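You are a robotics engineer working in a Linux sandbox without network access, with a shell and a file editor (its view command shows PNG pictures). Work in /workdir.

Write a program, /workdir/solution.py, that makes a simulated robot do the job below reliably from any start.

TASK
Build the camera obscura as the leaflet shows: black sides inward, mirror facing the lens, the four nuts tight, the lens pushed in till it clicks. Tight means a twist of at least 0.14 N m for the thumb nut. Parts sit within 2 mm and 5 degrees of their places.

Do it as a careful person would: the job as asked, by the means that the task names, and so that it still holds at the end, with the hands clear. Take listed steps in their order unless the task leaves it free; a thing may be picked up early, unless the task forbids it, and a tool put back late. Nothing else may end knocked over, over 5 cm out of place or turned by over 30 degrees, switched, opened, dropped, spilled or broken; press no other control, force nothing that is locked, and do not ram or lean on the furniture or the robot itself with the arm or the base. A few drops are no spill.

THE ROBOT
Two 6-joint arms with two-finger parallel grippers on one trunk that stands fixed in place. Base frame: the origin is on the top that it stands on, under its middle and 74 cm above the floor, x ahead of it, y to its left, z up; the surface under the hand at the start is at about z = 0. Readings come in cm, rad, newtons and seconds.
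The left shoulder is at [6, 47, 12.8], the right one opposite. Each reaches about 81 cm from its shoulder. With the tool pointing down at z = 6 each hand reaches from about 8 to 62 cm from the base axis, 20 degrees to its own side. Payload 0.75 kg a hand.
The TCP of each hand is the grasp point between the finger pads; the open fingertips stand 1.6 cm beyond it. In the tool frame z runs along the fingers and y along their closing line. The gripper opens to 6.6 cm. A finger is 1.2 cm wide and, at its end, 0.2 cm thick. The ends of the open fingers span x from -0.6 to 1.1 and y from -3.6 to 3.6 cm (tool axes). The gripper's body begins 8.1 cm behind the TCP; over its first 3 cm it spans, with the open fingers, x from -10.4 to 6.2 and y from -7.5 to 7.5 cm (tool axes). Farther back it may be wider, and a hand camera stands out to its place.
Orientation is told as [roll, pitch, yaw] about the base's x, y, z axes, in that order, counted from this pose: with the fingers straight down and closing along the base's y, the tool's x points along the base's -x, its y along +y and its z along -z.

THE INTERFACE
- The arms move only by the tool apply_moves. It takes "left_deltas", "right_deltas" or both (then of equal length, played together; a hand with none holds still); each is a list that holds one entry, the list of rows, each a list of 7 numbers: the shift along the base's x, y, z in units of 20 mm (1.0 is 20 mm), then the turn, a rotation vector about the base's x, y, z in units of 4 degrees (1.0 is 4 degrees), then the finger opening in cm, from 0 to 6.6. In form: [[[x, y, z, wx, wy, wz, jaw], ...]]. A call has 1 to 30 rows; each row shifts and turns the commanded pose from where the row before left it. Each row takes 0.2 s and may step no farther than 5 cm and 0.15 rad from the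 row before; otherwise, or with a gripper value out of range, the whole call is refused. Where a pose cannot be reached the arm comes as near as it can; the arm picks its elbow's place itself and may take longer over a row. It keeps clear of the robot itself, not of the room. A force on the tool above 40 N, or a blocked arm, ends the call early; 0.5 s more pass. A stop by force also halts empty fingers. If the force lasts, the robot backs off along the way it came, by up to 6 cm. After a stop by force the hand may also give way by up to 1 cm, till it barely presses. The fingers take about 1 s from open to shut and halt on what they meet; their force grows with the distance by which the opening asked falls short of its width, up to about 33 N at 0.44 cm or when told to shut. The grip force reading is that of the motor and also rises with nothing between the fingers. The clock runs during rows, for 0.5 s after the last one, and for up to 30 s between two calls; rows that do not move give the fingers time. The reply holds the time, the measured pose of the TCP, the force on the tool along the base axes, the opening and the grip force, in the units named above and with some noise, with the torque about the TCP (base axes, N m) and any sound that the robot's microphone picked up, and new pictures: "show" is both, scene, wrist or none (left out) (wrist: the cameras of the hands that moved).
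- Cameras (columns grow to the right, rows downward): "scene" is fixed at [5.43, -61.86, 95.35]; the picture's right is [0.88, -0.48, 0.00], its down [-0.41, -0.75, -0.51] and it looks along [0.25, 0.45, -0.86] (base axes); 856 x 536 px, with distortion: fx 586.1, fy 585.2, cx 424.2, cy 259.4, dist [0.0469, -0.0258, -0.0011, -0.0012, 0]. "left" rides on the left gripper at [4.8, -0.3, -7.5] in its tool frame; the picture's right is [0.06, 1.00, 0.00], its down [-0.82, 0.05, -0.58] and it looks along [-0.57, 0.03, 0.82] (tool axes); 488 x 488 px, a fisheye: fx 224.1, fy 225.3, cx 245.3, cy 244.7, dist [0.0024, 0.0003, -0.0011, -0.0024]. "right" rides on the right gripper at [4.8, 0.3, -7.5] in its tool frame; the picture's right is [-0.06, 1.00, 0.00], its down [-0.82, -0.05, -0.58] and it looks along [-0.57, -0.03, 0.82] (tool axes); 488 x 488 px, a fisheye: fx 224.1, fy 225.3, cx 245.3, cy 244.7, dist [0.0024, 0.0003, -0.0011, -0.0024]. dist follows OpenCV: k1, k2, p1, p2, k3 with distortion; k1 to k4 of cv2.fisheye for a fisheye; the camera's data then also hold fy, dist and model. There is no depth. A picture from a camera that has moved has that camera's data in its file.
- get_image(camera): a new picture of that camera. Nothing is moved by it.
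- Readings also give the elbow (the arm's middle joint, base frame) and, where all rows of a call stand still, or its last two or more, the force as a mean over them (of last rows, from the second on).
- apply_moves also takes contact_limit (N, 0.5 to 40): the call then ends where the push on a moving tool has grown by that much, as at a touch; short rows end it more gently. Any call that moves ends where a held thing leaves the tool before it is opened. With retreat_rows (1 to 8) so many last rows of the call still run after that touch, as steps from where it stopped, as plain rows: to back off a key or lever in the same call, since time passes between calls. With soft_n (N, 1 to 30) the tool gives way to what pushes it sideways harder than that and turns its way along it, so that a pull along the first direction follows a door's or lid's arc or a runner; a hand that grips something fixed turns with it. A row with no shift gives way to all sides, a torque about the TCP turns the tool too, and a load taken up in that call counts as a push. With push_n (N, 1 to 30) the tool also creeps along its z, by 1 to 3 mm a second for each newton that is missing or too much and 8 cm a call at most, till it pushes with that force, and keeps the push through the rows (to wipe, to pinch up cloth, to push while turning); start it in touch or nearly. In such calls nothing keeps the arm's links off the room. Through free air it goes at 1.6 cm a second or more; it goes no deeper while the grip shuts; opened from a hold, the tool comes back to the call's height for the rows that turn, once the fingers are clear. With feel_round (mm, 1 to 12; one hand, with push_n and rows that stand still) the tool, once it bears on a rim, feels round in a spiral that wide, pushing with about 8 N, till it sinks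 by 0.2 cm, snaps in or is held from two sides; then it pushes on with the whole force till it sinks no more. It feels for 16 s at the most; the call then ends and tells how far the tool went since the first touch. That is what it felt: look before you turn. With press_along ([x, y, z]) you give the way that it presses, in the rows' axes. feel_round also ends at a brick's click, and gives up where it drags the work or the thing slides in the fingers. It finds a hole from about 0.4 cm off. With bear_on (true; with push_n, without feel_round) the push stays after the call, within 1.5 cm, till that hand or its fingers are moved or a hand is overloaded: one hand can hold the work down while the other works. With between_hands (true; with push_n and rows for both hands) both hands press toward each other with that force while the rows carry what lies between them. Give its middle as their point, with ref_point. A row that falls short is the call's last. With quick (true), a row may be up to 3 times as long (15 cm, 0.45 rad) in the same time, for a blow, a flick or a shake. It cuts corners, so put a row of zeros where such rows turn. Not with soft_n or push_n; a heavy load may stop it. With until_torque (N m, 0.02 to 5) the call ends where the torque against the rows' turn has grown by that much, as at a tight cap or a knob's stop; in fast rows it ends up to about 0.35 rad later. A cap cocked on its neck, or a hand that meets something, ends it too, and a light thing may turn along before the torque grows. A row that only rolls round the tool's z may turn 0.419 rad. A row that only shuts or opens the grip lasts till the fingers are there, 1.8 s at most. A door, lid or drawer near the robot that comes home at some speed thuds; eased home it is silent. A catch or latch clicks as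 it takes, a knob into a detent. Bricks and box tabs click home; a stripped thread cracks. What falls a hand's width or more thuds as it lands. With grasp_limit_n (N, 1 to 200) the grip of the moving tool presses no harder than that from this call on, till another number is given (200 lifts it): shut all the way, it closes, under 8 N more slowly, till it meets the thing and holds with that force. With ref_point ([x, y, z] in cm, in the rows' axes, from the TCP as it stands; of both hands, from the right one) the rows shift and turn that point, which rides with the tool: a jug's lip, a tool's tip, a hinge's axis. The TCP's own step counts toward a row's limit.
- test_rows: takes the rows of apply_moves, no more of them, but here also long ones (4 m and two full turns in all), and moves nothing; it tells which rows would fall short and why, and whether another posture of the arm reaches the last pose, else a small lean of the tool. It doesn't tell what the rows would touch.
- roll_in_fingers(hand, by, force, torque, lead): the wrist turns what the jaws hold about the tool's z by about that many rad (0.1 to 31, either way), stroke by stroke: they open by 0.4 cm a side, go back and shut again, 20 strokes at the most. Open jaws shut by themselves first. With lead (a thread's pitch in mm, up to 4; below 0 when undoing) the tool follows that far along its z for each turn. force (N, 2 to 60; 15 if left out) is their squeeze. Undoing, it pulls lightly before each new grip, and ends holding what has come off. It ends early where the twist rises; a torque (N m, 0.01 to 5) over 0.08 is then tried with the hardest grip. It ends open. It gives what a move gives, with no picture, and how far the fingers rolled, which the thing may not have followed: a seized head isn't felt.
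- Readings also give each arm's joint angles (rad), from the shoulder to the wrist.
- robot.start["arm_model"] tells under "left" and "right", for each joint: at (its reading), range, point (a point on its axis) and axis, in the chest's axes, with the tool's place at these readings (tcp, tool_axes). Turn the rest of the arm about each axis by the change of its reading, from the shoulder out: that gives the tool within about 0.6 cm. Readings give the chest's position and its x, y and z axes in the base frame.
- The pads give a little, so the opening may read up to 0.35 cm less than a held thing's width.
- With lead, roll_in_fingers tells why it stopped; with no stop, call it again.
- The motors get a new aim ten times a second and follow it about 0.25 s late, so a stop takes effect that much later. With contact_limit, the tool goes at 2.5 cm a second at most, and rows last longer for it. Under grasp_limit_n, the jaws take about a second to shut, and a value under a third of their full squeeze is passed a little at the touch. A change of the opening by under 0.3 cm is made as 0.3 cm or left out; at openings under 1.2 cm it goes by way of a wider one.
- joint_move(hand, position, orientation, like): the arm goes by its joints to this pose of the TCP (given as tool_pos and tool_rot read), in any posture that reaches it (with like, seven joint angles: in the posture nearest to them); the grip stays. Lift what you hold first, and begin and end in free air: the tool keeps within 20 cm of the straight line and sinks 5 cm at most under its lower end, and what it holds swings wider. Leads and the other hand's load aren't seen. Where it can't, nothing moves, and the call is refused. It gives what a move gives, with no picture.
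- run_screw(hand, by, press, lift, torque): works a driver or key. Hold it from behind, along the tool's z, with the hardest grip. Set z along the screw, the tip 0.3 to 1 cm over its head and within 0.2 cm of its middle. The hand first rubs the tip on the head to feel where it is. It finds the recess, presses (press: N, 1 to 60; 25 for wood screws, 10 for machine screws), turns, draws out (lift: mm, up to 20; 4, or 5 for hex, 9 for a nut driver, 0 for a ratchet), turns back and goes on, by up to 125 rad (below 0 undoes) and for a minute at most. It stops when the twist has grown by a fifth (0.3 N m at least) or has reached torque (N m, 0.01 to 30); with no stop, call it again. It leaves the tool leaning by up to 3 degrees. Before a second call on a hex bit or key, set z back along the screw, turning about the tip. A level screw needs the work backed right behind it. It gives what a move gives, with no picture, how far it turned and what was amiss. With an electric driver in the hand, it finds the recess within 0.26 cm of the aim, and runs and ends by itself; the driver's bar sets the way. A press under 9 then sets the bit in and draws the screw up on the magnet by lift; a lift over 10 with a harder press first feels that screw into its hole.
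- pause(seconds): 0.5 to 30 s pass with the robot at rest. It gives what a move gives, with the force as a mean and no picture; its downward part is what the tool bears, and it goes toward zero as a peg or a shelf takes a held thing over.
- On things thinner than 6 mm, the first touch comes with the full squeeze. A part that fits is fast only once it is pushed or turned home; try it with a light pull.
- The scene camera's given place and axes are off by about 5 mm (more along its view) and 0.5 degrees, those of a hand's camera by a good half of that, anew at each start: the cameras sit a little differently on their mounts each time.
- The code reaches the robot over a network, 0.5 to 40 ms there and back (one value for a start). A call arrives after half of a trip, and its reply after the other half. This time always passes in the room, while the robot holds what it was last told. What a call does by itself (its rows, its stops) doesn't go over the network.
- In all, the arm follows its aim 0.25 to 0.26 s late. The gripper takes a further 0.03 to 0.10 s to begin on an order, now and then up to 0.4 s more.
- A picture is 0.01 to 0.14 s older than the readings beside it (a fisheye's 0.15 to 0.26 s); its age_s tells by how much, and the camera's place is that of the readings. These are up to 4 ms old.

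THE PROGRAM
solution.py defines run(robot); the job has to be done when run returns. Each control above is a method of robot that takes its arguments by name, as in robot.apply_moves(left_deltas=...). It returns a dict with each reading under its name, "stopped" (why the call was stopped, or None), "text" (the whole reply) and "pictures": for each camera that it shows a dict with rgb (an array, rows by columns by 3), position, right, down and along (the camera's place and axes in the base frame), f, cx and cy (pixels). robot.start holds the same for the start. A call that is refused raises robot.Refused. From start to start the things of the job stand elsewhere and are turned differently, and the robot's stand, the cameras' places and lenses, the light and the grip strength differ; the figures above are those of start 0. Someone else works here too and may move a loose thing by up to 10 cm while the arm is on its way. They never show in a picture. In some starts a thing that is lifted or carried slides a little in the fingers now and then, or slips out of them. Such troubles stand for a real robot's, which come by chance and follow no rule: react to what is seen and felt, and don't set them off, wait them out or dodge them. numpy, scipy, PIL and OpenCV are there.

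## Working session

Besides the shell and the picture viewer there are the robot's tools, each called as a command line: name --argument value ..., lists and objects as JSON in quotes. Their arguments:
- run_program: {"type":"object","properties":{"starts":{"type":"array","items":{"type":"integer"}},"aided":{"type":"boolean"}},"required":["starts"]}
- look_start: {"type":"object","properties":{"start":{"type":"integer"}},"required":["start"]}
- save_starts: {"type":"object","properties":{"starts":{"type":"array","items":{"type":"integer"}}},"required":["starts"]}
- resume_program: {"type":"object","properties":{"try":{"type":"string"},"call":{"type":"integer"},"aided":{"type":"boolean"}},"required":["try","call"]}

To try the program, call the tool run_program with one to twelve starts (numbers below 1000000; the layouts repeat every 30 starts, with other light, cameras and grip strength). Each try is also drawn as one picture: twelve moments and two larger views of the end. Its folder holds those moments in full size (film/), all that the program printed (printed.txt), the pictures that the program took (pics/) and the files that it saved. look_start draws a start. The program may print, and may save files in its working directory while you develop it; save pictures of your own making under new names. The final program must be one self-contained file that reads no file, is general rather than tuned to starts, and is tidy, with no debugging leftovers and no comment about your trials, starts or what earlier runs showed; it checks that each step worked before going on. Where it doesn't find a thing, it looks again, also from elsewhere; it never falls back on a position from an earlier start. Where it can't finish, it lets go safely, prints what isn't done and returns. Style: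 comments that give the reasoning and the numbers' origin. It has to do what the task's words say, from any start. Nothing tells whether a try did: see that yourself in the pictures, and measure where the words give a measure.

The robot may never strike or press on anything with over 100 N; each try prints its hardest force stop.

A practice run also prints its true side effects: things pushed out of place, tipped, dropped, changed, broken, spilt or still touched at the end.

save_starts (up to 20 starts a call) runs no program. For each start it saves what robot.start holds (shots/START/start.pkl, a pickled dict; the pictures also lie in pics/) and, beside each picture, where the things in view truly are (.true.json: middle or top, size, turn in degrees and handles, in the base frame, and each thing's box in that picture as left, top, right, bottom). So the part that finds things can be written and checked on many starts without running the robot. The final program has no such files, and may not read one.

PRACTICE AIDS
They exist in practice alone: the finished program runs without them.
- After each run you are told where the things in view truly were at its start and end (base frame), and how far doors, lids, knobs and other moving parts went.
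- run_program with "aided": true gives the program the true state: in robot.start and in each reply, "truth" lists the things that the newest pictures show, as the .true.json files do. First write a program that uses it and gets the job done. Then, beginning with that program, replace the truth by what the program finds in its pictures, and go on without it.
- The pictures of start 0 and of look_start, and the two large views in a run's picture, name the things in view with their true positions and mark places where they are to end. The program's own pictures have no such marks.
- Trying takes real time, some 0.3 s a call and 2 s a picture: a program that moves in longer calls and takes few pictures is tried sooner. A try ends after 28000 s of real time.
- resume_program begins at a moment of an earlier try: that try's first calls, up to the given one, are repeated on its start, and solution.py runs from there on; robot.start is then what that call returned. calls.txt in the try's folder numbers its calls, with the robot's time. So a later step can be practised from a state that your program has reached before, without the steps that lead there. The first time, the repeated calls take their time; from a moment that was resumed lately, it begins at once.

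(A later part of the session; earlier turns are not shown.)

```bash
cd /workdir; cat src/d_vision.py src/e_find.py
```

```text
from c_shapes import *

# ---------------------------------------------------------------- pictures


def cast(things, eye, rays):
    """What each ray meets first: its distance, the normal and stuff there, and which thing (-1: the table)."""
    depth, normals = np.full(len(rays), np.inf), np.tile([0, 0, 1.], (len(rays), 1))
    stuff, which = np.full(len(rays), TABLE), np.full(len(rays), -1)
    for number, thing in enumerate(things):
        way = thing.middle - eye
        slack = way @ way - thing.shape.radius ** 2
        some = np.nonzero(rays @ way > np.sqrt(slack))[0] if slack > 0 else np.arange(len(rays))
        if len(some):
            axes = thing.T[:3, :3]
            local_eye, local_rays = (eye - thing.T[:3, 3]) @ axes, rays[some] @ axes
            for solid in thing.shape.solids:
                distance, normal, kind = solid.hit(local_eye, local_rays)
                nearer = distance < depth[some]
                met = some[nearer]
                depth[met], normals[met], stuff[met], which[met] = distance[nearer], normal[nearer] @ axes.T, kind[nearer], number
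    return depth, normals, stuff, which


class View:
    """A hand camera's picture, placed by the arm's readings."""
    RIM = 240  # the fisheye's circle, in pixels

    def __init__(self, arm, picture, robot=()):
        self.arm, self.q, self.gap, self.slack, self.robot = arm, arm.q, arm.gap, np.zeros(6), robot
        self.focal, self.centre = np.array([picture["f"], picture["fy"]]), np.array([picture["cx"], picture["cy"]])
        self.bend, self.rgb = np.r_[picture["dist"][::-1], 1], picture["rgb"]
        # The table is the brightest large thing in sight; all colours are taken relative to it.
        some = self.rgb[:260:4, ::4].reshape(-1, 3).astype(np.float32)
        self.white = np.median(some[some.sum(1) >= np.percentile(some.sum(1), 70)], 0)
        self.fingers = Shape(*sum(fingers(self.gap), []), RAIL)
        self.place()

    def place(self):
        self.tool = self.arm.pose(self.q)
        self.T = self.tool @ self.arm.mount @ twist(self.slack)
        self.eye, self.hand = self.T[:3, 3], Thing(self.fingers, self.T @ inv(self.arm.mount))

    def pixels(self, points):
        """Of points in the camera's own axes."""
        radius = np.hypot(points[..., 0], points[..., 1]) + 1e-9
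        angle = np.arctan2(radius, points[..., 2])
        return points[..., :2] * (angle * np.polyval(self.bend, np.minimum(angle ** 2, 2)) / radius)[..., None] * self.focal + self.centre

    def project(self, points):
        return self.pixels(at(inv(self.T), points))

    def rays(self, pixels):
        plain = (pixels - self.centre) / self.focal
        angle = radius = norm(plain) + 1e-9
        for _ in range(2):
            angle = radius / np.polyval(self.bend, np.minimum(angle ** 2, 2))
        return np.c_[plain * (np.sin(angle) / radius)[:, None], np.cos(angle)] @ self.T[:3, :3].T

    def shows(self, pixels):
        return norm(pixels - 243.5) < self.RIM

    def edges(self, thing, others, step=3.):
        """Points on the thing's visible edges, with the change of colour expected across each."""
        to_camera = inv(self.T) @ thing.T
        middle = at(to_camera, thing.shape.middle)
        if np.arccos(middle[2] / norm(middle)) - thing.shape.radius / norm(middle) > 1.1:
            return None
        eye = at(inv(thing.T), self.eye)
        lines = np.vstack([solid.outline(eye) for solid in thing.shape.solids])
        ends = self.pixels(at(to_camera, lines))
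        points, ways = spread(lines, norm(ends[:, 1] - ends[:, 0]), step)
        pixels = self.pixels(at(to_camera, points))
        points, ways, pixels = [a[self.shows(pixels)] for a in (points, ways, pixels)]
        if len(points) < 8:
            return None
        across = unit(self.pixels(at(to_camera, points + .01 * ways)) - pixels)[:, ::-1] * [-1, 1]
        # Rays half a pixel to either side of each point tell what lies there, a third whether it is hidden.
        sight = at(thing.T, points) - self.eye
        rays = np.vstack([self.rays(pixels - across / 2), self.rays(pixels + across / 2), unit(sight)])
        scene = [thing, *[other for other in others if other is not thing], self.hand, *self.robot]
        depth, normals, stuff, which = [a.reshape(3, len(points), *a.shape[1:]) for a in cast(scene, self.eye, rays)]
        met = np.minimum(depth, 1e3)[..., None] * rays.reshape(3, -1, 3)
        crease = ((normals[0] * normals[1]).sum(1) < .8) | (np.abs(((met[0] - met[1]) * normals[0]).sum(1)) > .1)
        seen = (depth[2] > norm(sight) - .05) & (which[:2] == 0).any(0) & (crease | (stuff[0] != stuff[1]))
        seen &= ~((which[:2] > 0) & (depth[:2] < norm(sight) - 1)).any(0)
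        colour = TINT[stuff] * (.75 + .25 * normals[..., 2:])
        change = (colour[1] - colour[0]) * (stuff[:2] != ANY).all(0)[:, None]
        return Edges(self, thing, points[seen], across[seen], change[seen]) if seen.sum() >= 8 else None


class Edges:
    """Points on a thing's edges in one view, and where the picture really has them."""

    def __init__(self, view, thing, points, across, change):
        self.view, self.thing, self.points, self.across, self.change = view, thing, points, across, change
        self.strong = norm(change) > .2

    def in_camera(self):
        return at(inv(self.view.T) @ self.thing.T, self.points)

    def match(self, reach):
        """Looks across each edge, so many pixels far, for the expected change of colour."""
        pixels, steps = self.view.pixels(self.in_camera()), np.arange(-reach - 1.5, reach + 1.51, .5)
        line = pixels[:, None] + steps[:, None] * self.across[:, None]
        strip = (line[:, None] + np.array([-1, 0, 1])[:, None, None] * (self.across[:, ::-1] * [1, -1])[:, None, None])
        colours = cv2.remap(self.view.rgb, strip.reshape(len(line), -1, 2).astype(np.float32), None, cv2.INTER_LINEAR)
        colours = colours.reshape(len(line), 3, -1, 3).mean(1) / self.view.white
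        slope, steps = colours[:, 3:] - colours[:, :-3], (steps[3:] + steps[:-3]) / 2
        answer = np.where(self.strong[:, None], (slope * unit(self.change)[:, None]).sum(2), norm(slope))
        inner, half = answer[:, 1:-1], np.maximum(.35 * norm(self.change), .08)
        peaks = (inner >= answer[:, :-2]) & (inner > answer[:, 2:]) & (inner > .03)
        belief = np.where(peaks, inner / (np.abs(inner) + half[:, None]), 0)
        best, rows = (belief * np.exp(-.72 * (steps[1:-1] / reach) ** 2)).argmax(1), np.arange(len(line))
        a, b, c = [answer[rows, best + k] for k in range(3)]
        self.goal = (pixels * self.across).sum(1) + steps[best + 1] + .25 * (a - c) / np.minimum(a - 2 * b + c, -1e-6)
        self.belief = belief[rows, best]
        self.weight = self.belief * np.where(self.strong, 1, .4)

    def misses(self):
        return self.goal - (self.view.pixels(self.in_camera()) * self.across).sum(1)

    def equations(self, scale):
        """Normal equations for a shift and turn of the camera; points far off count little."""
        points = self.in_camera()
        level = (self.view.pixels(points + 1e-4 * np.r_[np.zeros((1, 3)), np.eye(3)][:, None]) * self.across).sum(2)
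        slope, miss = (level[1:] - level[0]).T / 1e-4, self.goal - level[0]
        J = -np.c_[slope, np.cross(points, slope)]
        weighted = J.T * (self.weight / (1 + (miss / scale) ** 2))
        return weighted @ J, weighted @ miss

    def agreement(self):
        """For each point, from 0 to 1: how clearly the picture has an edge just there."""
        return np.minimum(self.belief / .45, 1) * np.exp(-.5 * (self.misses() / .8) ** 2)


def carried(T):
    """Takes a shift and turn in frame T's axes to the axes that T is given in."""
    axes = T[:3, :3]
    return np.block([[axes, np.cross(T[:3, 3], axes.T).T], [np.zeros((3, 3)), axes]])


# How far one picture's camera may lie from where the calibrated arm puts it (cm, rad).
CAMERA_SLACK = np.repeat([.06, .15 * DEG], 3)


def adjust(views, loose, others, reaches, calibrate=False, shaky={}):
    """Moves things till their edges lie on the pictures' edges, searching ever less far.

    loose maps each thing to how far it may shift and turn along the axes of its pivot, shaky does the same for
    cameras. With calibrate, the arms' errors are found too. Gives the edges as last matched.
    """
    arms = list(dict.fromkeys(view.arm for view in views)) if calibrate else []
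    shaky = dict.fromkeys(views, CAMERA_SLACK) if calibrate else shaky
    sizes = {**loose, **dict.fromkeys(arms, ERROR_SIZE), **shaky}
    ends = np.cumsum([len(size) for size in sizes.values()])
    index = {key: np.arange(end - len(sizes[key]), end) for key, end in zip(sizes, ends)}
    stiffness, guess = 1 / np.square(np.concatenate(list(sizes.values()))), {thing: thing.T for thing in loose}
    owner = {member: thing for thing in loose for member in thing.members}
    x = np.concatenate([np.zeros(6 * len(loose)), *[arm.error for arm in arms], *[view.slack for view in shaky]])
    for number, reach in enumerate(reaches):
        if number % 2 == 0:
            found = [view.edges(member, [*owner, *others]) for view in views for member in owner]
            found = [edges for edges in found if edges]
            levers = {view: np.array([untwist(inv(view.tool @ view.arm.mount) @ view.arm.pose(view.q, view.arm.error + nudge)
                                              @ view.arm.mount) for nudge in 1e-5 * np.eye(len(ERROR_SIZE))]).T / 1e-5
                      for view in views if calibrate}
        for edges in found:
            edges.match(reach)
        for scale in np.maximum(reach * np.array([.6, .3, .15]), .5):
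            H, g = np.diag(stiffness), -stiffness * x
            for edges in found:
                view, thing, (A, b) = edges.view, owner[edges.thing], edges.equations(scale)
                M, where = -carried(inv(view.T) @ thing.T @ thing.pivot), index[thing]
                if calibrate:
                    M, where = np.c_[M, levers[view]], np.r_[where, index[view.arm]]
                if view in shaky:
                    M, where = np.c_[M, np.eye(6)], np.r_[where, index[view]]
                H[np.ix_(where, where)] += M.T @ A @ M
                g[where] += M.T @ b
            x = x + np.linalg.solve(H, g)
            for thing in loose:
                thing.put(guess[thing] @ thing.pivot @ twist(x[index[thing]]) @ inv(thing.pivot))
            for arm in arms:
                arm.error = x[index[arm]]
            for view in shaky:
                view.slack = x[index[view]]
                view.place()
    return found


def agreement(found):
    """The share of the clear edges that the pictures confirm."""
    marks = np.concatenate([[0], *[edges.agreement()[edges.strong] for edges in found]])
    return marks.sum() / (len(marks) + 4)


def centre_camera(arm, views):
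    """The camera sits a few millimetres off its given place; the fingers in its pictures tell by how much."""
    corrections = []
    for view in views:
        blades = fingers(view.gap)[0]
        for blade in blades:
            blade.lines = blade.lines[[4, 5, 8, 10]]  # the tip's and the two long edges that are sharp
        model, view.hand = Thing(Shape(*blades), view.tool), Thing(Shape(RAIL), view.tool)
        fit = agreement(adjust([view], {model: np.repeat([.3, .003], 3)}, [], (14, 10, 6, 4, 2, 1.5)))
        corrections.append((fit, untwist(inv(model.T) @ view.tool)))
    best = sorted(corrections, key=lambda pair: -pair[0])[:5]
    arm.mount = twist(np.median([six for _, six in best], 0)) @ arm.mount
    for view in views:
        view.place()
from d_vision import *

# ---------------------------------------------------------------- finding things

CELL = .5  # the search grid, cm
COARSE = np.stack(np.meshgrid(*[np.arange(1., 488, 3)] * 2), -1).reshape(-1, 2)  # every third pixel
EDGE = ANY + 1
# How well what is seen (columns: table, wood, brass, black, pale, an edge) suits what is expected (rows).
SUITS = np.array([[1, 0, 0, 0, .6, 0], [0, 1, .5, .5, 0, 0], [0, .4, 1, .2, 0, 0], [0, .3, .1, 1, 0, 0], [.4, 0, 0, 0, 1, 0],
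                  [0, 1, .5, 1, 0, 0], [.7, .6, .8, .7, .8, 0], [0, 0, 0, 0, 0, 1]], np.float32)
ON_TABLE = np.array([3, 3, .03, .002, .002, .5])  # how far a thing on the table may shift and turn in a fit
IN_STAND = np.array([3, 3, .05, .03, .004, .5])  # a panel can lean in its slot


def ramp(value, low, high):
    return np.clip((value - low) / (high - low), 0, 1)


def stuff_seen(view):
    """For each pixel, how much it looks like table, wood, brass, black, pale glass and an edge."""
    def hues(colour):
        return np.log(colour[..., 0] / colour[..., 1]), np.log(colour[..., 1] / colour[..., 2]), colour[..., 1]

    colour = (cv2.GaussianBlur(view.rgb.astype(np.float32), (0, 0), .6) + 4) / (view.white + 4)
    # The lamps differ in colour, so the table's own tint is followed across the picture.
    red, yellow, light = hues(colour[::8, ::8])
    plain = ((np.abs(red) < .1) & (np.abs(yellow) < .2) & (light > .6)).astype(np.float32)
    tint = (cv2.GaussianBlur(colour[::8, ::8] * plain[..., None], (0, 0), 6) + .01) / (cv2.GaussianBlur(plain, (0, 0), 6) + .01)[..., None]
    red, yellow, light = hues(colour / cv2.resize(tint, colour.shape[:2]))
    brass = ramp(yellow - red, .08, .25) * ramp(yellow, .15, .3)
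    wood = ramp(red, .08, .18) * (1 - brass)
    black = ramp(light, .48, .33) * (1 - brass - wood)
    pale = ramp(yellow, -.04, -.1) * ramp(light, .7, .85) * (1 - brass - wood)
    edge = ramp(cv2.morphologyEx(np.log(light), cv2.MORPH_GRADIENT, np.ones((5, 5))), .12, .4)
    return np.stack([1 - wood - brass - black - pale, wood, brass, black, pale, edge], -1)


def apart(a, b):
    return norm(a.middle - b.middle) > (5 if a.name == b.name == "stand" else 1.5) and clearance([a], [b], 0) > -.3


class Search:
    """Finds things in a few views. What is found, or known beforehand, is left out of later searches."""

    def __init__(self, views, known):
        self.views, self.known = views, []
        self.stuff = {view: (stuff_seen(view) * 255).astype(np.uint8) for view in views}
        self.rays = {view: view.rays(COARSE).astype(np.float32) for view in views}
        self.unexplained = {view: view.shows(COARSE) for view in views}
        for view in views:
            self.hide(view, [view.hand, *view.robot])
        self.add(*known)

    def hide(self, view, things):
        covered = (cast(things, view.eye, self.rays[view])[3] >= 0).reshape(163, 163).astype(np.uint8)
        self.unexplained[view] &= cv2.dilate(covered, np.ones((3, 3))).ravel() == 0

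    def add(self, *things):
        self.known += things
        for view in self.views:
            self.hide(view, things)

    def layer(self, xs, ys, z):
        """For each stuff, how well the points at this height suit it, over all views that see them."""
        points = np.stack(np.broadcast_arrays(xs[None], ys[:, None], z), -1).astype(np.float32)
        total = np.tile(np.float32([.12, .03, .03, .03, .03, .03]), (*points.shape[:2], 1))
        for view in self.views:
            near = (30 / norm(points - view.eye)) ** 2
            some = near > .25
            pixels = np.clip(view.project(points[some]) + .5, 0, 487).astype(int)
            weight = near[some] * self.unexplained[view][pixels[:, 1] // 3 * 163 + pixels[:, 0] // 3] / 255
            total[some] += self.stuff[view][pixels[:, 1], pixels[:, 0]] * weight[:, None]
        return (total / total[..., :5].sum(2, keepdims=True)) @ SUITS.T

    def guesses(self, kind, middle, half, count):
        """The likeliest frames for a thing of this kind in that rectangle, from slices through its shape."""
        pad = kind.pad
        xs, ys = [np.arange(-int(h / CELL) - pad, int(h / CELL) + pad + 1) * CELL + m for m, h in zip(middle, half)]
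        score = np.zeros((len(kind.yaws), len(ys), len(xs)), np.float32)
        for z, stencils in kind.stencils.items():
            suits = cv2.split(self.layer(xs, ys, z + kind.rest[2, 3]))
            for number, stuff, stencil in stencils:
                score[number] += cv2.filter2D(suits[stuff], -1, stencil)
        score, found = score[:, pad:-pad, pad:-pad], []
        for _ in range(count):
            k, j, i = np.unravel_index(score.argmax(), score.shape)
            found.append((score[k, j, i], flat(xs[pad + i], ys[pad + j], kind.yaws[k]) @ kind.rest))
            score[np.abs(wrap(kind.yaws - kind.yaws[k])) < .4, max(j - 4, 0):j + 5, max(i - 4, 0):i + 5] = 0
        return found

    def cover(self, thing, view):
        """Over the unexplained pixels that the thing would cover: their number, how they suit it, and how the table."""
        _, _, stuff, which = cast([thing], view.eye, self.rays[view])
        some = (which == 0) & self.unexplained[view]
        x, y = COARSE[some].astype(int).T
        seen = self.stuff[view][y, x] / 255
        return np.array([some.sum(), (seen * SUITS[stuff[some]]).sum(), seen[:, TABLE].sum()])

    def judge(self, part):
        """Fits a guess to the edges in its best views. Gives how well it then suits them (0 to 1), and how much it explains."""
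        covers = {view: self.cover(part, view)[0] for view in self.views if norm(part.middle - view.eye) < 55}
        views = [view for view in sorted(covers, key=covers.get)[-6:] if covers[view] > 8]
        edges = adjust(views, {part: part.kind.play}, self.known + part.support(), (6, 4, 2.5, 1.5))
        count, suited, bare = sum([self.cover(part, view) for view in views], np.array([1, 0, 0]))
        part.marks = agreement(edges), suited / count  # dev
        return (2 * agreement(edges) + suited / count) / 3, suited - bare

    def find(self, kinds, middle, half):
        """One part for each entry of kinds, as far as they show. Kinds that look alike compete for what is seen."""
        judged, found, wanted = [], [], list(kinds)
        for kind in dict.fromkeys(kinds):
            for score, T in self.guesses(kind, middle, half, kind.tries * kinds.count(kind) + 2):
                parts = [Part(kind, T @ about(2, turned)) for turned in kind.turns if score > .45]
                judged += [(*self.judge(part), part) for part in parts]
                for part in parts: part.score = score  # dev
        for mark, _, part in sorted(judged, key=lambda entry: -entry[0] * (entry[1] if len(set(kinds)) > 1 else 1)):
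            whole = [part, *part.support()]
            if mark > .55 and part.kind in wanted and all(apart(thing, other) for thing in whole for other in self.known):
                found.append(part)
                wanted.remove(part.kind)
                self.add(*whole)
        self.judged = judged  # dev
        return found

    def riddles(self, count, fixed):
        """The places on the table that look least like bare table, though nothing known is there."""
        xs, ys = [np.arange(m - h, m + h, CELL) for m, h in zip(TABLE_MIDDLE, TABLE_HALF)]
        points = np.stack(np.broadcast_arrays(xs[None], ys[:, None], .7), -1)
        odd = 1 - self.layer(xs, ys, .7)[..., TABLE]
        for thing in self.known + fixed:
            odd[thing.shape.distance(at(inv(thing.T), points.reshape(-1, 3))).reshape(odd.shape) < 1.5] = 0
        odd, found = cv2.GaussianBlur(odd, (0, 0), 1.5), []
        for _ in range(count):
            found.append(points[np.unravel_index(odd.argmax(), odd.shape)] + [0, 0, 2])
            odd[norm(points[..., :2] - found[-1][:2]) < 9] = 0
        return found


class Part(Thing):
    def __init__(self, kind, T):
        super().__init__(kind.shape, T, kind.name)
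        self.kind = kind

    def support(self):
        """The stand or cradle that it comes in."""
        return [Thing(self.kind.stand, flat(*self.T[:2, 3], yaw_of(self.T)), "stand")] if self.kind.stand else []


class Kind:
    """A kind of part: its shape, the heights at which slices tell it best, and the turn after which these look the same.

    turns are those that only its edges or faces tell apart; height is where it rests in its stand.
    """

    def __init__(self, name, shape, slices, period=360, turns=(0,), count=1, stand=None, height=0, play=ON_TABLE, tries=4, edges=False):
        self.name, self.shape, self.slices, self.turns, self.count = name, shape, slices, np.multiply(turns, DEG), count
        self.stand, self.rest, self.play, self.tries, self.edges = stand, shift(z=height), play, tries, edges
        self.yaws = np.arange(0, period, min(30, 5 * max(1, round(12 / shape.radius)))) * DEG
        self.pad = int((norm(np.maximum(-shape.low, shape.high)[:2]) + 2) / CELL)

    def stencils(self):
        """For each slice, turn and stuff: where that stuff belongs. The part, its upper edges and the table round it count alike."""
        grid = np.stack(np.meshgrid(*[np.arange(-self.pad, self.pad + 1) * CELL] * 2), -1).reshape(-1, 2)
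        wires = self.shape.skin[self.shape.distance(self.shape.skin + [0, 0, .1]) > .03]
        stencils = {z: [] for z in self.slices}
        for number, yaw in enumerate(self.yaws):
            masks = []
            for z in self.slices:
                points = at(about(2, -yaw), np.c_[grid, np.full(len(grid), z)])
                distance, stuff = np.full(len(grid), np.inf), np.full(len(grid), -1)
                for solid in self.shape.solids:
                    gap = solid.distance(points)
                    distance, stuff = np.minimum(distance, gap), np.where(gap < .1, np.ravel(solid.stuff)[0], stuff)
                stuff[(distance > .6) & (distance < 1.7)] = TABLE
                if self.edges:
                    stuff[norm(points[:, None] - wires).min(1) < .36] = EDGE
                masks += [(z, one, stuff == one) for one in np.unique(stuff[stuff >= 0])]
            groups = [one if one in (TABLE, EDGE) else WOOD for _, one, _ in masks]
            for (z, one, mask), group in zip(masks, groups):
                total = len(set(groups)) * sum(other.sum() for (_, _, other), its in zip(masks, groups) if its == group)
                stencils[z].append((number, one, (mask / total).reshape(2 * self.pad + 1, -1).astype(np.float32)))
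        return stencils


PANELS = dict(period=180, turns=(0, 180), stand=STAND, height=.8, play=IN_STAND, tries=3, edges=True)
KINDS = {kind.name: kind for kind in (
    Kind("base", BASE, (FLOOR,)),
    Kind("top plate", PLATE, (.75,), period=180, turns=(0, 180), tries=2),
    Kind("side panel", SIDE, (6.5, 7.55), count=2, **PANELS),
    Kind("lens board", BOARD, (6.5, 7.55), **PANELS),
    Kind("end panel", END, (6.5, 7.55), **PANELS),
    Kind("hood", HOOD, (1.8, 4.8)),
    Kind("mirror block", MIRROR, (.85, 2.6, 4.4, 6.1), tries=6, edges=True),
    Kind("lens", LENS, (0, 1), stand=CRADLE, height=2.55, play=np.array([3, 3, .05, .001, .005, .5]), tries=8),
    Kind("screen", SCREEN, (.75,), period=90),
    Kind("post", POST, (2, 7.5), period=90, count=4),
    Kind("nut", NUT, (.8,), period=1, count=4, tries=2))}
PRINT = Kind("leaflet", DRAWINGS, DRAWN_AT)
PRINT.yaws = np.arange(-20, 21, 2) * DEG  # it faces the robot
# Large, clear things are sought first; each line's kinds are sought together.
FAMILIES = [["top plate"], ["hood"], ["lens"], ["post"], ["side panel", "lens board", "end panel"], ["screen"], ["mirror block"], ["nut"]]
TABLE_MIDDLE, TABLE_HALF = (32, 0), (39.5, 70)


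def sight_base(view):
    """The base as this one picture shows it, in the camera's own axes, however wrongly that is placed; or None."""
    kind = KINDS["base"]
    # Within about 40 degrees of straight down, the camera's unknown tilt hardly changes how the base looks.
    score, T = Search([view], []).guesses(kind, view.eye[:2], (26, 26), 1)[0]
    fits = []
    for half_turn in (EYE, about(2, np.pi)) if score > .66 else ():
        base = Part(kind, T @ half_turn)
        edges = adjust([view], {base: np.array([2, 2, 2, .08, .08, .1])}, [], (12, 9, 6, 4, 2.5, 1.5))
        if edges and edges[0].strong.sum() > 200 and agreement(edges) > .55:
            fits.append((agreement(edges), inv(view.T) @ base.T))
    return max(fits, key=lambda fit: fit[0], default=(0, None))[1]


def calibrate(views, sightings):
    """Finds the arms' errors that make all sightings of the base agree, and gives the base."""
    def alike(A, B):
        return norm(offset(A, B)[:3]) < 7 and norm(offset(A, B)[3:]) < 15 * DEG

    frames = [view.T @ T for view, T in sightings.items()]
    usual = max(frames, key=lambda A: sum(alike(A, B) for B in frames))
    base = Part(KINDS["base"], flat(*usual[:2, 3], yaw_of(usual)))
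    good = [view for view, T in zip(sightings, frames) if alike(T, usual)]
    for view in good:  # each camera starts where it sees the base rightly; the fit shares that out among the joints
        view.slack = untwist(twist(view.slack) @ inv(view.T) @ base.T @ inv(sightings[view]))
        view.place()
    adjust(good, {base: ON_TABLE}, [], (6, 4, 3, 2, 1.5), calibrate=True)
    for view in views:
        view.place()
    return base
```

```bash
cd /workdir; cat src/f_rig.py src/g_survey.py
```

```text
from e_find import *

# ---------------------------------------------------------------- moving


class Trouble(Exception):
    """A step did not work."""


FINE = np.array([.6, 1.5, .8, 1.5, 1.5, 2]) * 1e-3  # a joint this near its goal is left alone (about 0.4 mm each)
HOME = np.array([0, -.35, 1.75, 0, 1.74, 0])  # the hand 28 cm ahead of its shoulder, pointing down from 28 cm
STRAIGHT = np.arctan2(ELBOW_OUT, UPPER_ARM)  # the elbow's reading when the arm is stretched


def strain(q):
    """How awkward a posture is: 0 when easy, infinite when too near a joint's end or full stretch."""
    if q is None or (q < LOW + .07).any() or (q > HIGH - .07).any() or q[2] < STRAIGHT + 20 * DEG or q[4] < .3:
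        return np.inf
    return (max(0, STRAIGHT + 50 * DEG - q[2]) / (15 * DEG)) ** 2 + (max(0, abs(q[3]) - .9) / .5) ** 2


def raised(q, height):
    """The posture with the wrist that much higher, drawn in as far as reach demands."""
    T = links(q)[2]
    wrist = T[:3, 3] - HAND * T[:3, 2]
    top = wrist[2] + height
    radius = min(norm(wrist[:2]), np.sqrt(max(max(norm(wrist), 57) ** 2 - top ** 2, 100)))
    higher = joint_angles(shift(*(unit(wrist[:2]) * radius - wrist[:2]), height) @ T)
    if higher is None:
        return q
    higher[5] = q[5] + wrap(higher[5] - q[5])
    return np.clip(higher, LOW + .07, HIGH - .07)


def detour(start, goal, free):
    """Grows random trees of free moves from both ends, upward and toward the drawn-in posture, till they meet."""
    trees, dice = ([[start]], [[goal]]), np.random.default_rng(0)
    for side in (0, 1) * 150:
        chain = trees[side][dice.integers(len(trees[side]))]
        via = raised(chain[-1], dice.uniform(0, 8))
        via = via + dice.uniform(0, 1) ** 2 * (HOME - via) * [.3, 1, 1, 1, 1, 0] + dice.normal(0, [.1, .04, .06, .06, .06, .3])
        if (via > LOW + .07).all() and (via < HIGH - .07).all() and strain(via) < np.inf and free([chain[-1], via]):
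            trees[side].append(chain + [via])
            other = min(trees[1 - side], key=lambda other: norm((other[-1] - via) * [3, 3, 2, 1, 1, .5]))
            if free([via, other[-1]]):
                way = (chain + [via] + other[::-1])[::1 - 2 * side]
                for k in range(len(way) - 2, 0, -1):
                    if free([way[k - 1], way[k + 1]]):
                        del way[k]
                return way
    return None


class Rig:
    """The robot with its two arms, and the things that it has to keep clear of."""

    def __init__(self, robot):
        self.robot, self.reply, self.things = robot, robot.start, []
        self.floor = ROD_TOP  # till all things are found, the hands stay above the tallest
        self.left, self.right = self.arms = [Arm(name, robot.start) for name in ("left", "right")]
        self.fixed = [Thing(MAST, EYE, "mast"), Thing(POLE, EYE, "mast"), *[Thing(ARM_FOOT, shift(*arm.shoulder[:2]), "foot") for arm in self.arms]]

    def other(self, arm):
        return self.right if arm is self.left else self.left

    def call(self, control, **arguments):
        self.reply = getattr(self.robot, control)(**arguments)
        for arm in self.arms:
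            arm.note(self.reply)
        return self.reply

    def send(self, aims, still=0, show="none", **options):
        """Takes each arm's motors through its list of aims. False if the call was stopped."""
        rows = {arm: arm.rows(path) for arm, path in aims.items()}
        count = max(map(len, rows.values())) + still
        rows = {arm: (some + [[0] * 6 + [arm.jaw]] * count)[:count] for arm, some in rows.items()}
        for first in range(0, count, 30):
            deltas = {arm.name + "_deltas": [some[first:first + 30]] for arm, some in rows.items()}
            reply = self.call("apply_moves", show=show if first + 30 >= count else "none", **deltas, **options)
            if reply["stopped"] or "out of reach" in reply["text"]:
                print("   stop:", [line[:150] for line in reply["text"].split("\n") if not line.startswith(("left", "right", "chest", "clock", "stops"))])  # dev
                for arm in aims:
                    arm.aim = arm.q + droop(arm.q)
                return False
        for arm, path in aims.items():
            arm.aim = path[-1] if len(path) else arm.aim
        return True

    def follow(self, paths, free=True, **options):
        """Moves along joint paths, each aim leading its joint by what friction holds back.

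        The aim drifts a little with every row. In free air it is therefore reckoned anew from where the joints stop,
        and a joint that falls short after turning back shows that its dead zone is wider than thought.
        """
        before, aims, ways = {arm: arm.q for arm in paths}, {}, {}
        for arm, path in paths.items():
            ways[arm] = np.clip(np.diff([arm.q, *path], axis=0) * len(path) / FINE / 1.5, -1, 1)
            ways[arm] *= np.abs(ways[arm]) > .66
            aims[arm] = path + ways[arm] * arm.stick(path[-1])
        done = self.send(aims, **options)
        for arm, path in paths.items():
            way, short = ways[arm][-1], path[-1] - arm.q
            sliding = (np.abs(arm.q - before[arm]) > FINE) & (np.abs(way) == 1) & done & free
            if len(path) < 4:
                arm.play = np.maximum(arm.play + .12 * sliding * (way == -arm.heading) * np.clip(short * way, -.008, .008), .001)
            arm.heading = np.where(sliding, way, arm.heading * (way == 0))
            if done and free:
                lead = arm.stick(arm.q)
                arm.aim = np.where(sliding, arm.aim - short * (1 if len(path) > 1 else .6), np.clip(arm.aim, arm.q - lead, arm.q + lead))
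        return done

    def line(self, arm, T, step=1.5):
        """Joint angles along the straight way to a pose."""
        start = arm.pose()
        way = offset(start, T)
        count = int(max(norm(way[:3]) / step, norm(way[3:]) / .1)) + 1
        path = [arm.angles(moved(start, way * (k + 1) / count)) for k in range(count)]
        if any(q is None or (q < LOW).any() or (q > HIGH).any() or abs(q[5] - arm.q[5]) > 2 for q in path):
            raise Trouble("a straight move is out of reach")

    def glide(self, arm, T, step=1.5, **options):
        return self.follow({arm: self.line(arm, T, step)}, **options)

    def approach(self, arm, T, point, spare=.006, **options):
        """A short move to pose T. If the shoulder, by far the stickiest joint, would turn by less than spare, it
        rests, and the other joints bring this point of the tool to its place."""
        path = self.line(arm, T)
        if len(path) == 1 and abs(path[0, 1] - arm.q[1]) < spare:
            joints, weight, here = [0, 2, 3, 4, 5], np.repeat([1, 6], 3), arm.pose() @ shift(*point)
            levers = np.array([offset(here, arm.pose(arm.q + step) @ shift(*point)) for step in 1e-5 * np.eye(6)[joints]]) / 1e-5
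            change = np.linalg.lstsq((levers * weight).T, offset(here, T @ shift(*point)) * weight, rcond=.02)[0]
            path = np.array([arm.q + np.insert(change, 1, 0)])
        return self.follow({arm: path}, **options)

    def settle(self, arm, T, within=.1, point=(0, 0, 0), rounds=8):
        """Corrects in free air till that point of the tool is so near its place; in height twice as much is let pass."""
        for _ in range(rounds):
            miss = (at(arm.pose(), point) - at(T, point)) * [1, 1, .5]
            if norm(miss) < within and norm(offset(arm.pose(), T)[3:]) < .4 * DEG + within / 20:
                return True
            self.approach(arm, T, point)
        return False

    def stroke(self, arm, hold, ways, path=None):
        """Takes the frame that the tool holds so through these small shifts and turns, a row each, by waist and wrist
        alone. Shoulder and elbow are too sticky for it; they may follow a path of their own."""
        joints, here = [0, 3, 4, 5], inv(arm.pose() @ hold)
        levers = np.array([untwist(here @ arm.pose(arm.q + step) @ hold) for step in 1e-5 * np.eye(6)[joints]]) / 1e-5
        weight = np.r_[1, 1, .3, 3, 3, 10]
        aims = np.tile(arm.q, (len(ways), 1)) if path is None else path.copy()
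        aims[:, joints] += ways * weight @ np.linalg.pinv(levers * weight)
        return self.send({arm: aims + np.sign(np.diff([arm.q, *aims], axis=0).round(5)) * arm.stick(arm.q)}, 1)

    def relax(self, arm):
        """Aims the motors at where the joints are, after a control that has moved their aim by itself."""
        before = arm.q
        self.call("joint_move", hand=arm.name, position=self.reply[arm.name + "_tool_pos"],
                  orientation=self.reply[arm.name + "_tool_rot"], like=self.reply[arm.name + "_joint angles"])
        arm.aim = before + droop(before)

    def grip(self, arm, opening, still=1, **options):
        arm.jaw = opening
        return self.send({arm: []}, still, **options)

    def body(self, arm, q, gap=None):
        """The hand and what it holds."""
        tool = arm.pose(q)
        held = [Thing(arm.load.shape, tool @ arm.hold, arm.load.name)] if arm.load else []
        return hand_parts(tool, arm.gap if gap is None else gap) + held

    def robot_parts(self, arm):
        """What this arm's hand and camera have to reckon with of the robot."""
        other = self.other(arm)
        return self.fixed + arm_parts(other, other.q) + self.body(other, other.q)

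    def room(self, arm, q, far=4.):
        """How far the hand, its load and the forearm are from everything in this posture."""
        body, (upper, fore) = self.body(arm, q), arm_parts(arm, q)
        obstacles = self.things + self.robot_parts(arm)
        far = clearance(body, obstacles + [upper], min(far, min(map(lowest, body)) - self.floor))
        return clearance([fore], obstacles, far)

    def sweep(self, arm, postures, pace=1.):
        """Joint angles, row by row, straight through these postures: 3.5 cm or 0.12 rad a row at most."""
        path = []
        for a, b in zip(postures, postures[1:]):
            poses = [links(q)[2] for q in np.linspace(a, b, 7)]
            ways = np.array([offset(*pair) for pair in zip(poses, poses[1:])]) * 6 / pace
            path += list(np.linspace(a, b, int(max(norm(ways[:, :3]).max() / 3.5, norm(ways[:, 3:]).max() / .12)) + 2)[1:])

    def route(self, arm, goal):
        """A way to this posture that keeps 2.5 cm from things, or as far as its nearer end allows."""
        start = arm.q
        ends = [(links(q)[2][:3, 3], self.room(arm, q, 2.5)) for q in (start, goal)]

        def clear(q):
            need = min(2.5, *[room - .15 + .15 * norm(links(q)[2][:3, 3] - place) for place, room in ends])
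            return self.room(arm, q, need) >= need

        def free(way):
            path = self.sweep(arm, way)
            return all(clear(q) for q in path[::2]) and all(clear(q) for q in path[1::2])

        ways = [[start, goal], *[[start, raised(start, h), raised(goal, h), goal] for h in (4, 8, 13, 19)]]
        way = next(filter(free, ways), None) or detour(start, goal, free)
        if way is None:
            raise Trouble("no clear way for the " + arm.name + " arm")
        return self.sweep(arm, way, .8 if arm.load else 1)

    def travel(self, arm, goal, **options):
        if not self.follow({arm: self.route(arm, goal)}, **options):
            raise Trouble("the " + arm.name + " arm was stopped on its way")

    def park(self, arm):
        if np.abs(arm.q - HOME)[:5].max() > .2:
            self.travel(arm, np.r_[HOME[:5], arm.q[5]])

    def view(self, arm):
        """The view in the last reply."""
        robot = [part for part in self.robot_parts(arm) if part.name not in KINDS]
        return View(arm, self.reply["pictures"][arm.name], robot + arm_parts(arm, arm.q)[:1])

    def snap(self, arm):
        self.send({arm: []}, 1, "wrist")
        return self.view(arm)

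    def vantage(self, arm, point, distance, yaw):
        """An easy, clear posture with that point in the open part of the picture, the hand turned about so."""
        outward, choices = unit(np.r_[point[:2] - arm.shoulder[:2], 0]), []
        for lean, extra in itertools.product((0, 12, 24, 36, 48), (0, .3, -.3)):
            axes = turn(np.cross(outward, [0, 0, 1]) * lean * DEG) @ (about(2, yaw + extra) @ DOWN)[:3, :3]
            eye = point - distance * axes @ unit(np.array([-.08, 0, 1]))
            q = arm.angles(frame(eye - axes @ arm.mount[:3, 3], axes))
            choices.append((strain(q) + (lean / 25) ** 2 + abs(extra), q))
        for cost, q in sorted(choices, key=lambda choice: choice[0]):
            if cost < np.inf and self.room(arm, q) >= 3:
                return q
        return None

    def look_at(self, arm, point, distance, roll=0.):
        """A list with a view of that point, or an empty one if the arm cannot get there."""
        q = self.vantage(arm, point, distance, np.arctan2(*(point - arm.shoulder)[1::-1]) - roll)
        try:
            return [] if q is None else [self.look_from(arm, q)]
        except Trouble:
            return []

    def look_from(self, arm, q):
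        # A picture is up to 0.26 s old, so the hand rests for two rows first.
        self.travel(arm, q, still=2, show="wrist")
        return self.view(arm)
from f_rig import *

# ---------------------------------------------------------------- the survey

# Where the left hand looks from at first (the right one mirrors it): x, y, z, then yaw and two leans in degrees.
# All lie above the parts and short of the leaflet. The turns vary widely so that each joint's error shows.
SWEEP = [(4, 22, 24, -20, 0, 0), (17, 11, 24, -110, 0, 10), (26, -1, 24, -60, -20, 0), (35, 5, 24, 20, -10, 18),
         (33, 14, 21, -120, 10, -15), (41, 25, 24, -80, 0, -15), (28, 26, 27, -20, -10, 10), (16, 24, 24, 30, 5, -10),
         (24, 35, 24, -15, -5, 0), (36, 41, 23, -60, -10, -10), (31, 54, 25, 30, 10, 5)]
FAR = [(55, 27), (52, 52)]  # looked at once the leaflet's place is known


class Surveyor(Rig):
    def sweep_views(self, extra):
        """One hand sweeps outward while the other sweeps inward."""
        def posture(arm, x, y, z, yaw, pitch, roll):
            return arm.angles(flat(x, arm.side * y, arm.side * (yaw + extra) * DEG, z) @ DOWN @ about(1, pitch * DEG) @ about(0, arm.side * roll * DEG))

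        self.park(self.right)
        views = []
        for places in zip(SWEEP, SWEEP[::-1]):
            self.follow({arm: self.sweep(arm, [arm.q, posture(arm, *place)]) for arm, place in zip(self.arms, places)}, still=2, show="wrist")
            views += [self.view(arm) for arm in self.arms]
        return views

    def find_base(self):
        """Finds the base and the leaflet, and with the base a first calibration of the arms. Gives all views taken."""
        def sight(views):
            return {view: seen for view in views for seen in [sight_base(view)] if seen is not None}

        for extra in (0, 35):
            views = self.sweep_views(extra)
            for arm in self.arms:
                centre_camera(arm, [view for view in views if view.arm is arm])
            sightings = sight(views)
            if sightings:
                break
        else:
            raise Trouble("the base is nowhere to be seen")
        self.base = calibrate(views, sightings)
        self.things = [self.base, self.find_leaflet(views)]
        for arm in (self.right, self.left):
            self.park(self.other(arm))
            for roll in np.array([130, 60, -60, -130, 0]) * DEG * np.sign(arm.q[5]):
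                if sum(view.arm is arm for view in sightings) < 6:
                    more = self.look_at(arm, at(self.base.T, (0, 0, 2)), 28, roll)
                    views += more
                    sightings.update(sight(more))
            for x, y in FAR:
                views += self.look_at(arm, np.array([x, arm.side * y, 0]), 30)
        self.base = calibrate(views, sightings)
        self.things = [self.base, self.find_leaflet(views)]
        return views

    def find_leaflet(self, views):
        return Thing(LEAFLET, Search(views, [self.base]).guesses(PRINT, (53, 0), (18, 40), 1)[0][1], "leaflet")

    def parts(self, name=None):
        return [thing for thing in self.things if isinstance(thing, Part) and name in (None, thing.name)]

    def missing(self, names):
        return [KINDS[name] for name in names for _ in range(KINDS[name].count - len(self.parts(name)))]

    def survey(self):
        """Finds all parts. What the views leave unexplained is looked at again, from nearer and from other sides."""
        views = self.find_base()
        self.views = views  # dev
        lacking, looks = None, 0
        while lacking != []:
            search = Search(views, self.things)
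            found = [part for family in FAMILIES for part in search.find(self.missing(family), TABLE_MIDDLE, TABLE_HALF)]
            self.things = search.known
            loose, lacking = {part: part.kind.play for part in self.parts()}, self.missing(KINDS)
            edges = adjust(views, loose, [thing for thing in self.things if thing not in loose], (4, 3, 2, 1.5), calibrate=True)
            print("survey", looks, len(views), "agree %.2f" % agreement(edges), "missing", [kind.name[:6] for kind in lacking])  # dev
            if lacking and not found:  # otherwise the better calibration may be enough
                if looks == 3:
                    raise Trouble("not found: " + ", ".join(kind.name for kind in lacking))
                looks += 1
                for point in search.riddles(min(len(lacking), 3) + looks, self.fixed):
                    arm = self.left if point[1] > 0 else self.right
                    self.park(self.other(arm))
                    for roll in (-90, 10):
                        views += self.look_at(arm, point, 24, (roll + 40 * looks) * DEG)
        self.floor = 0
```

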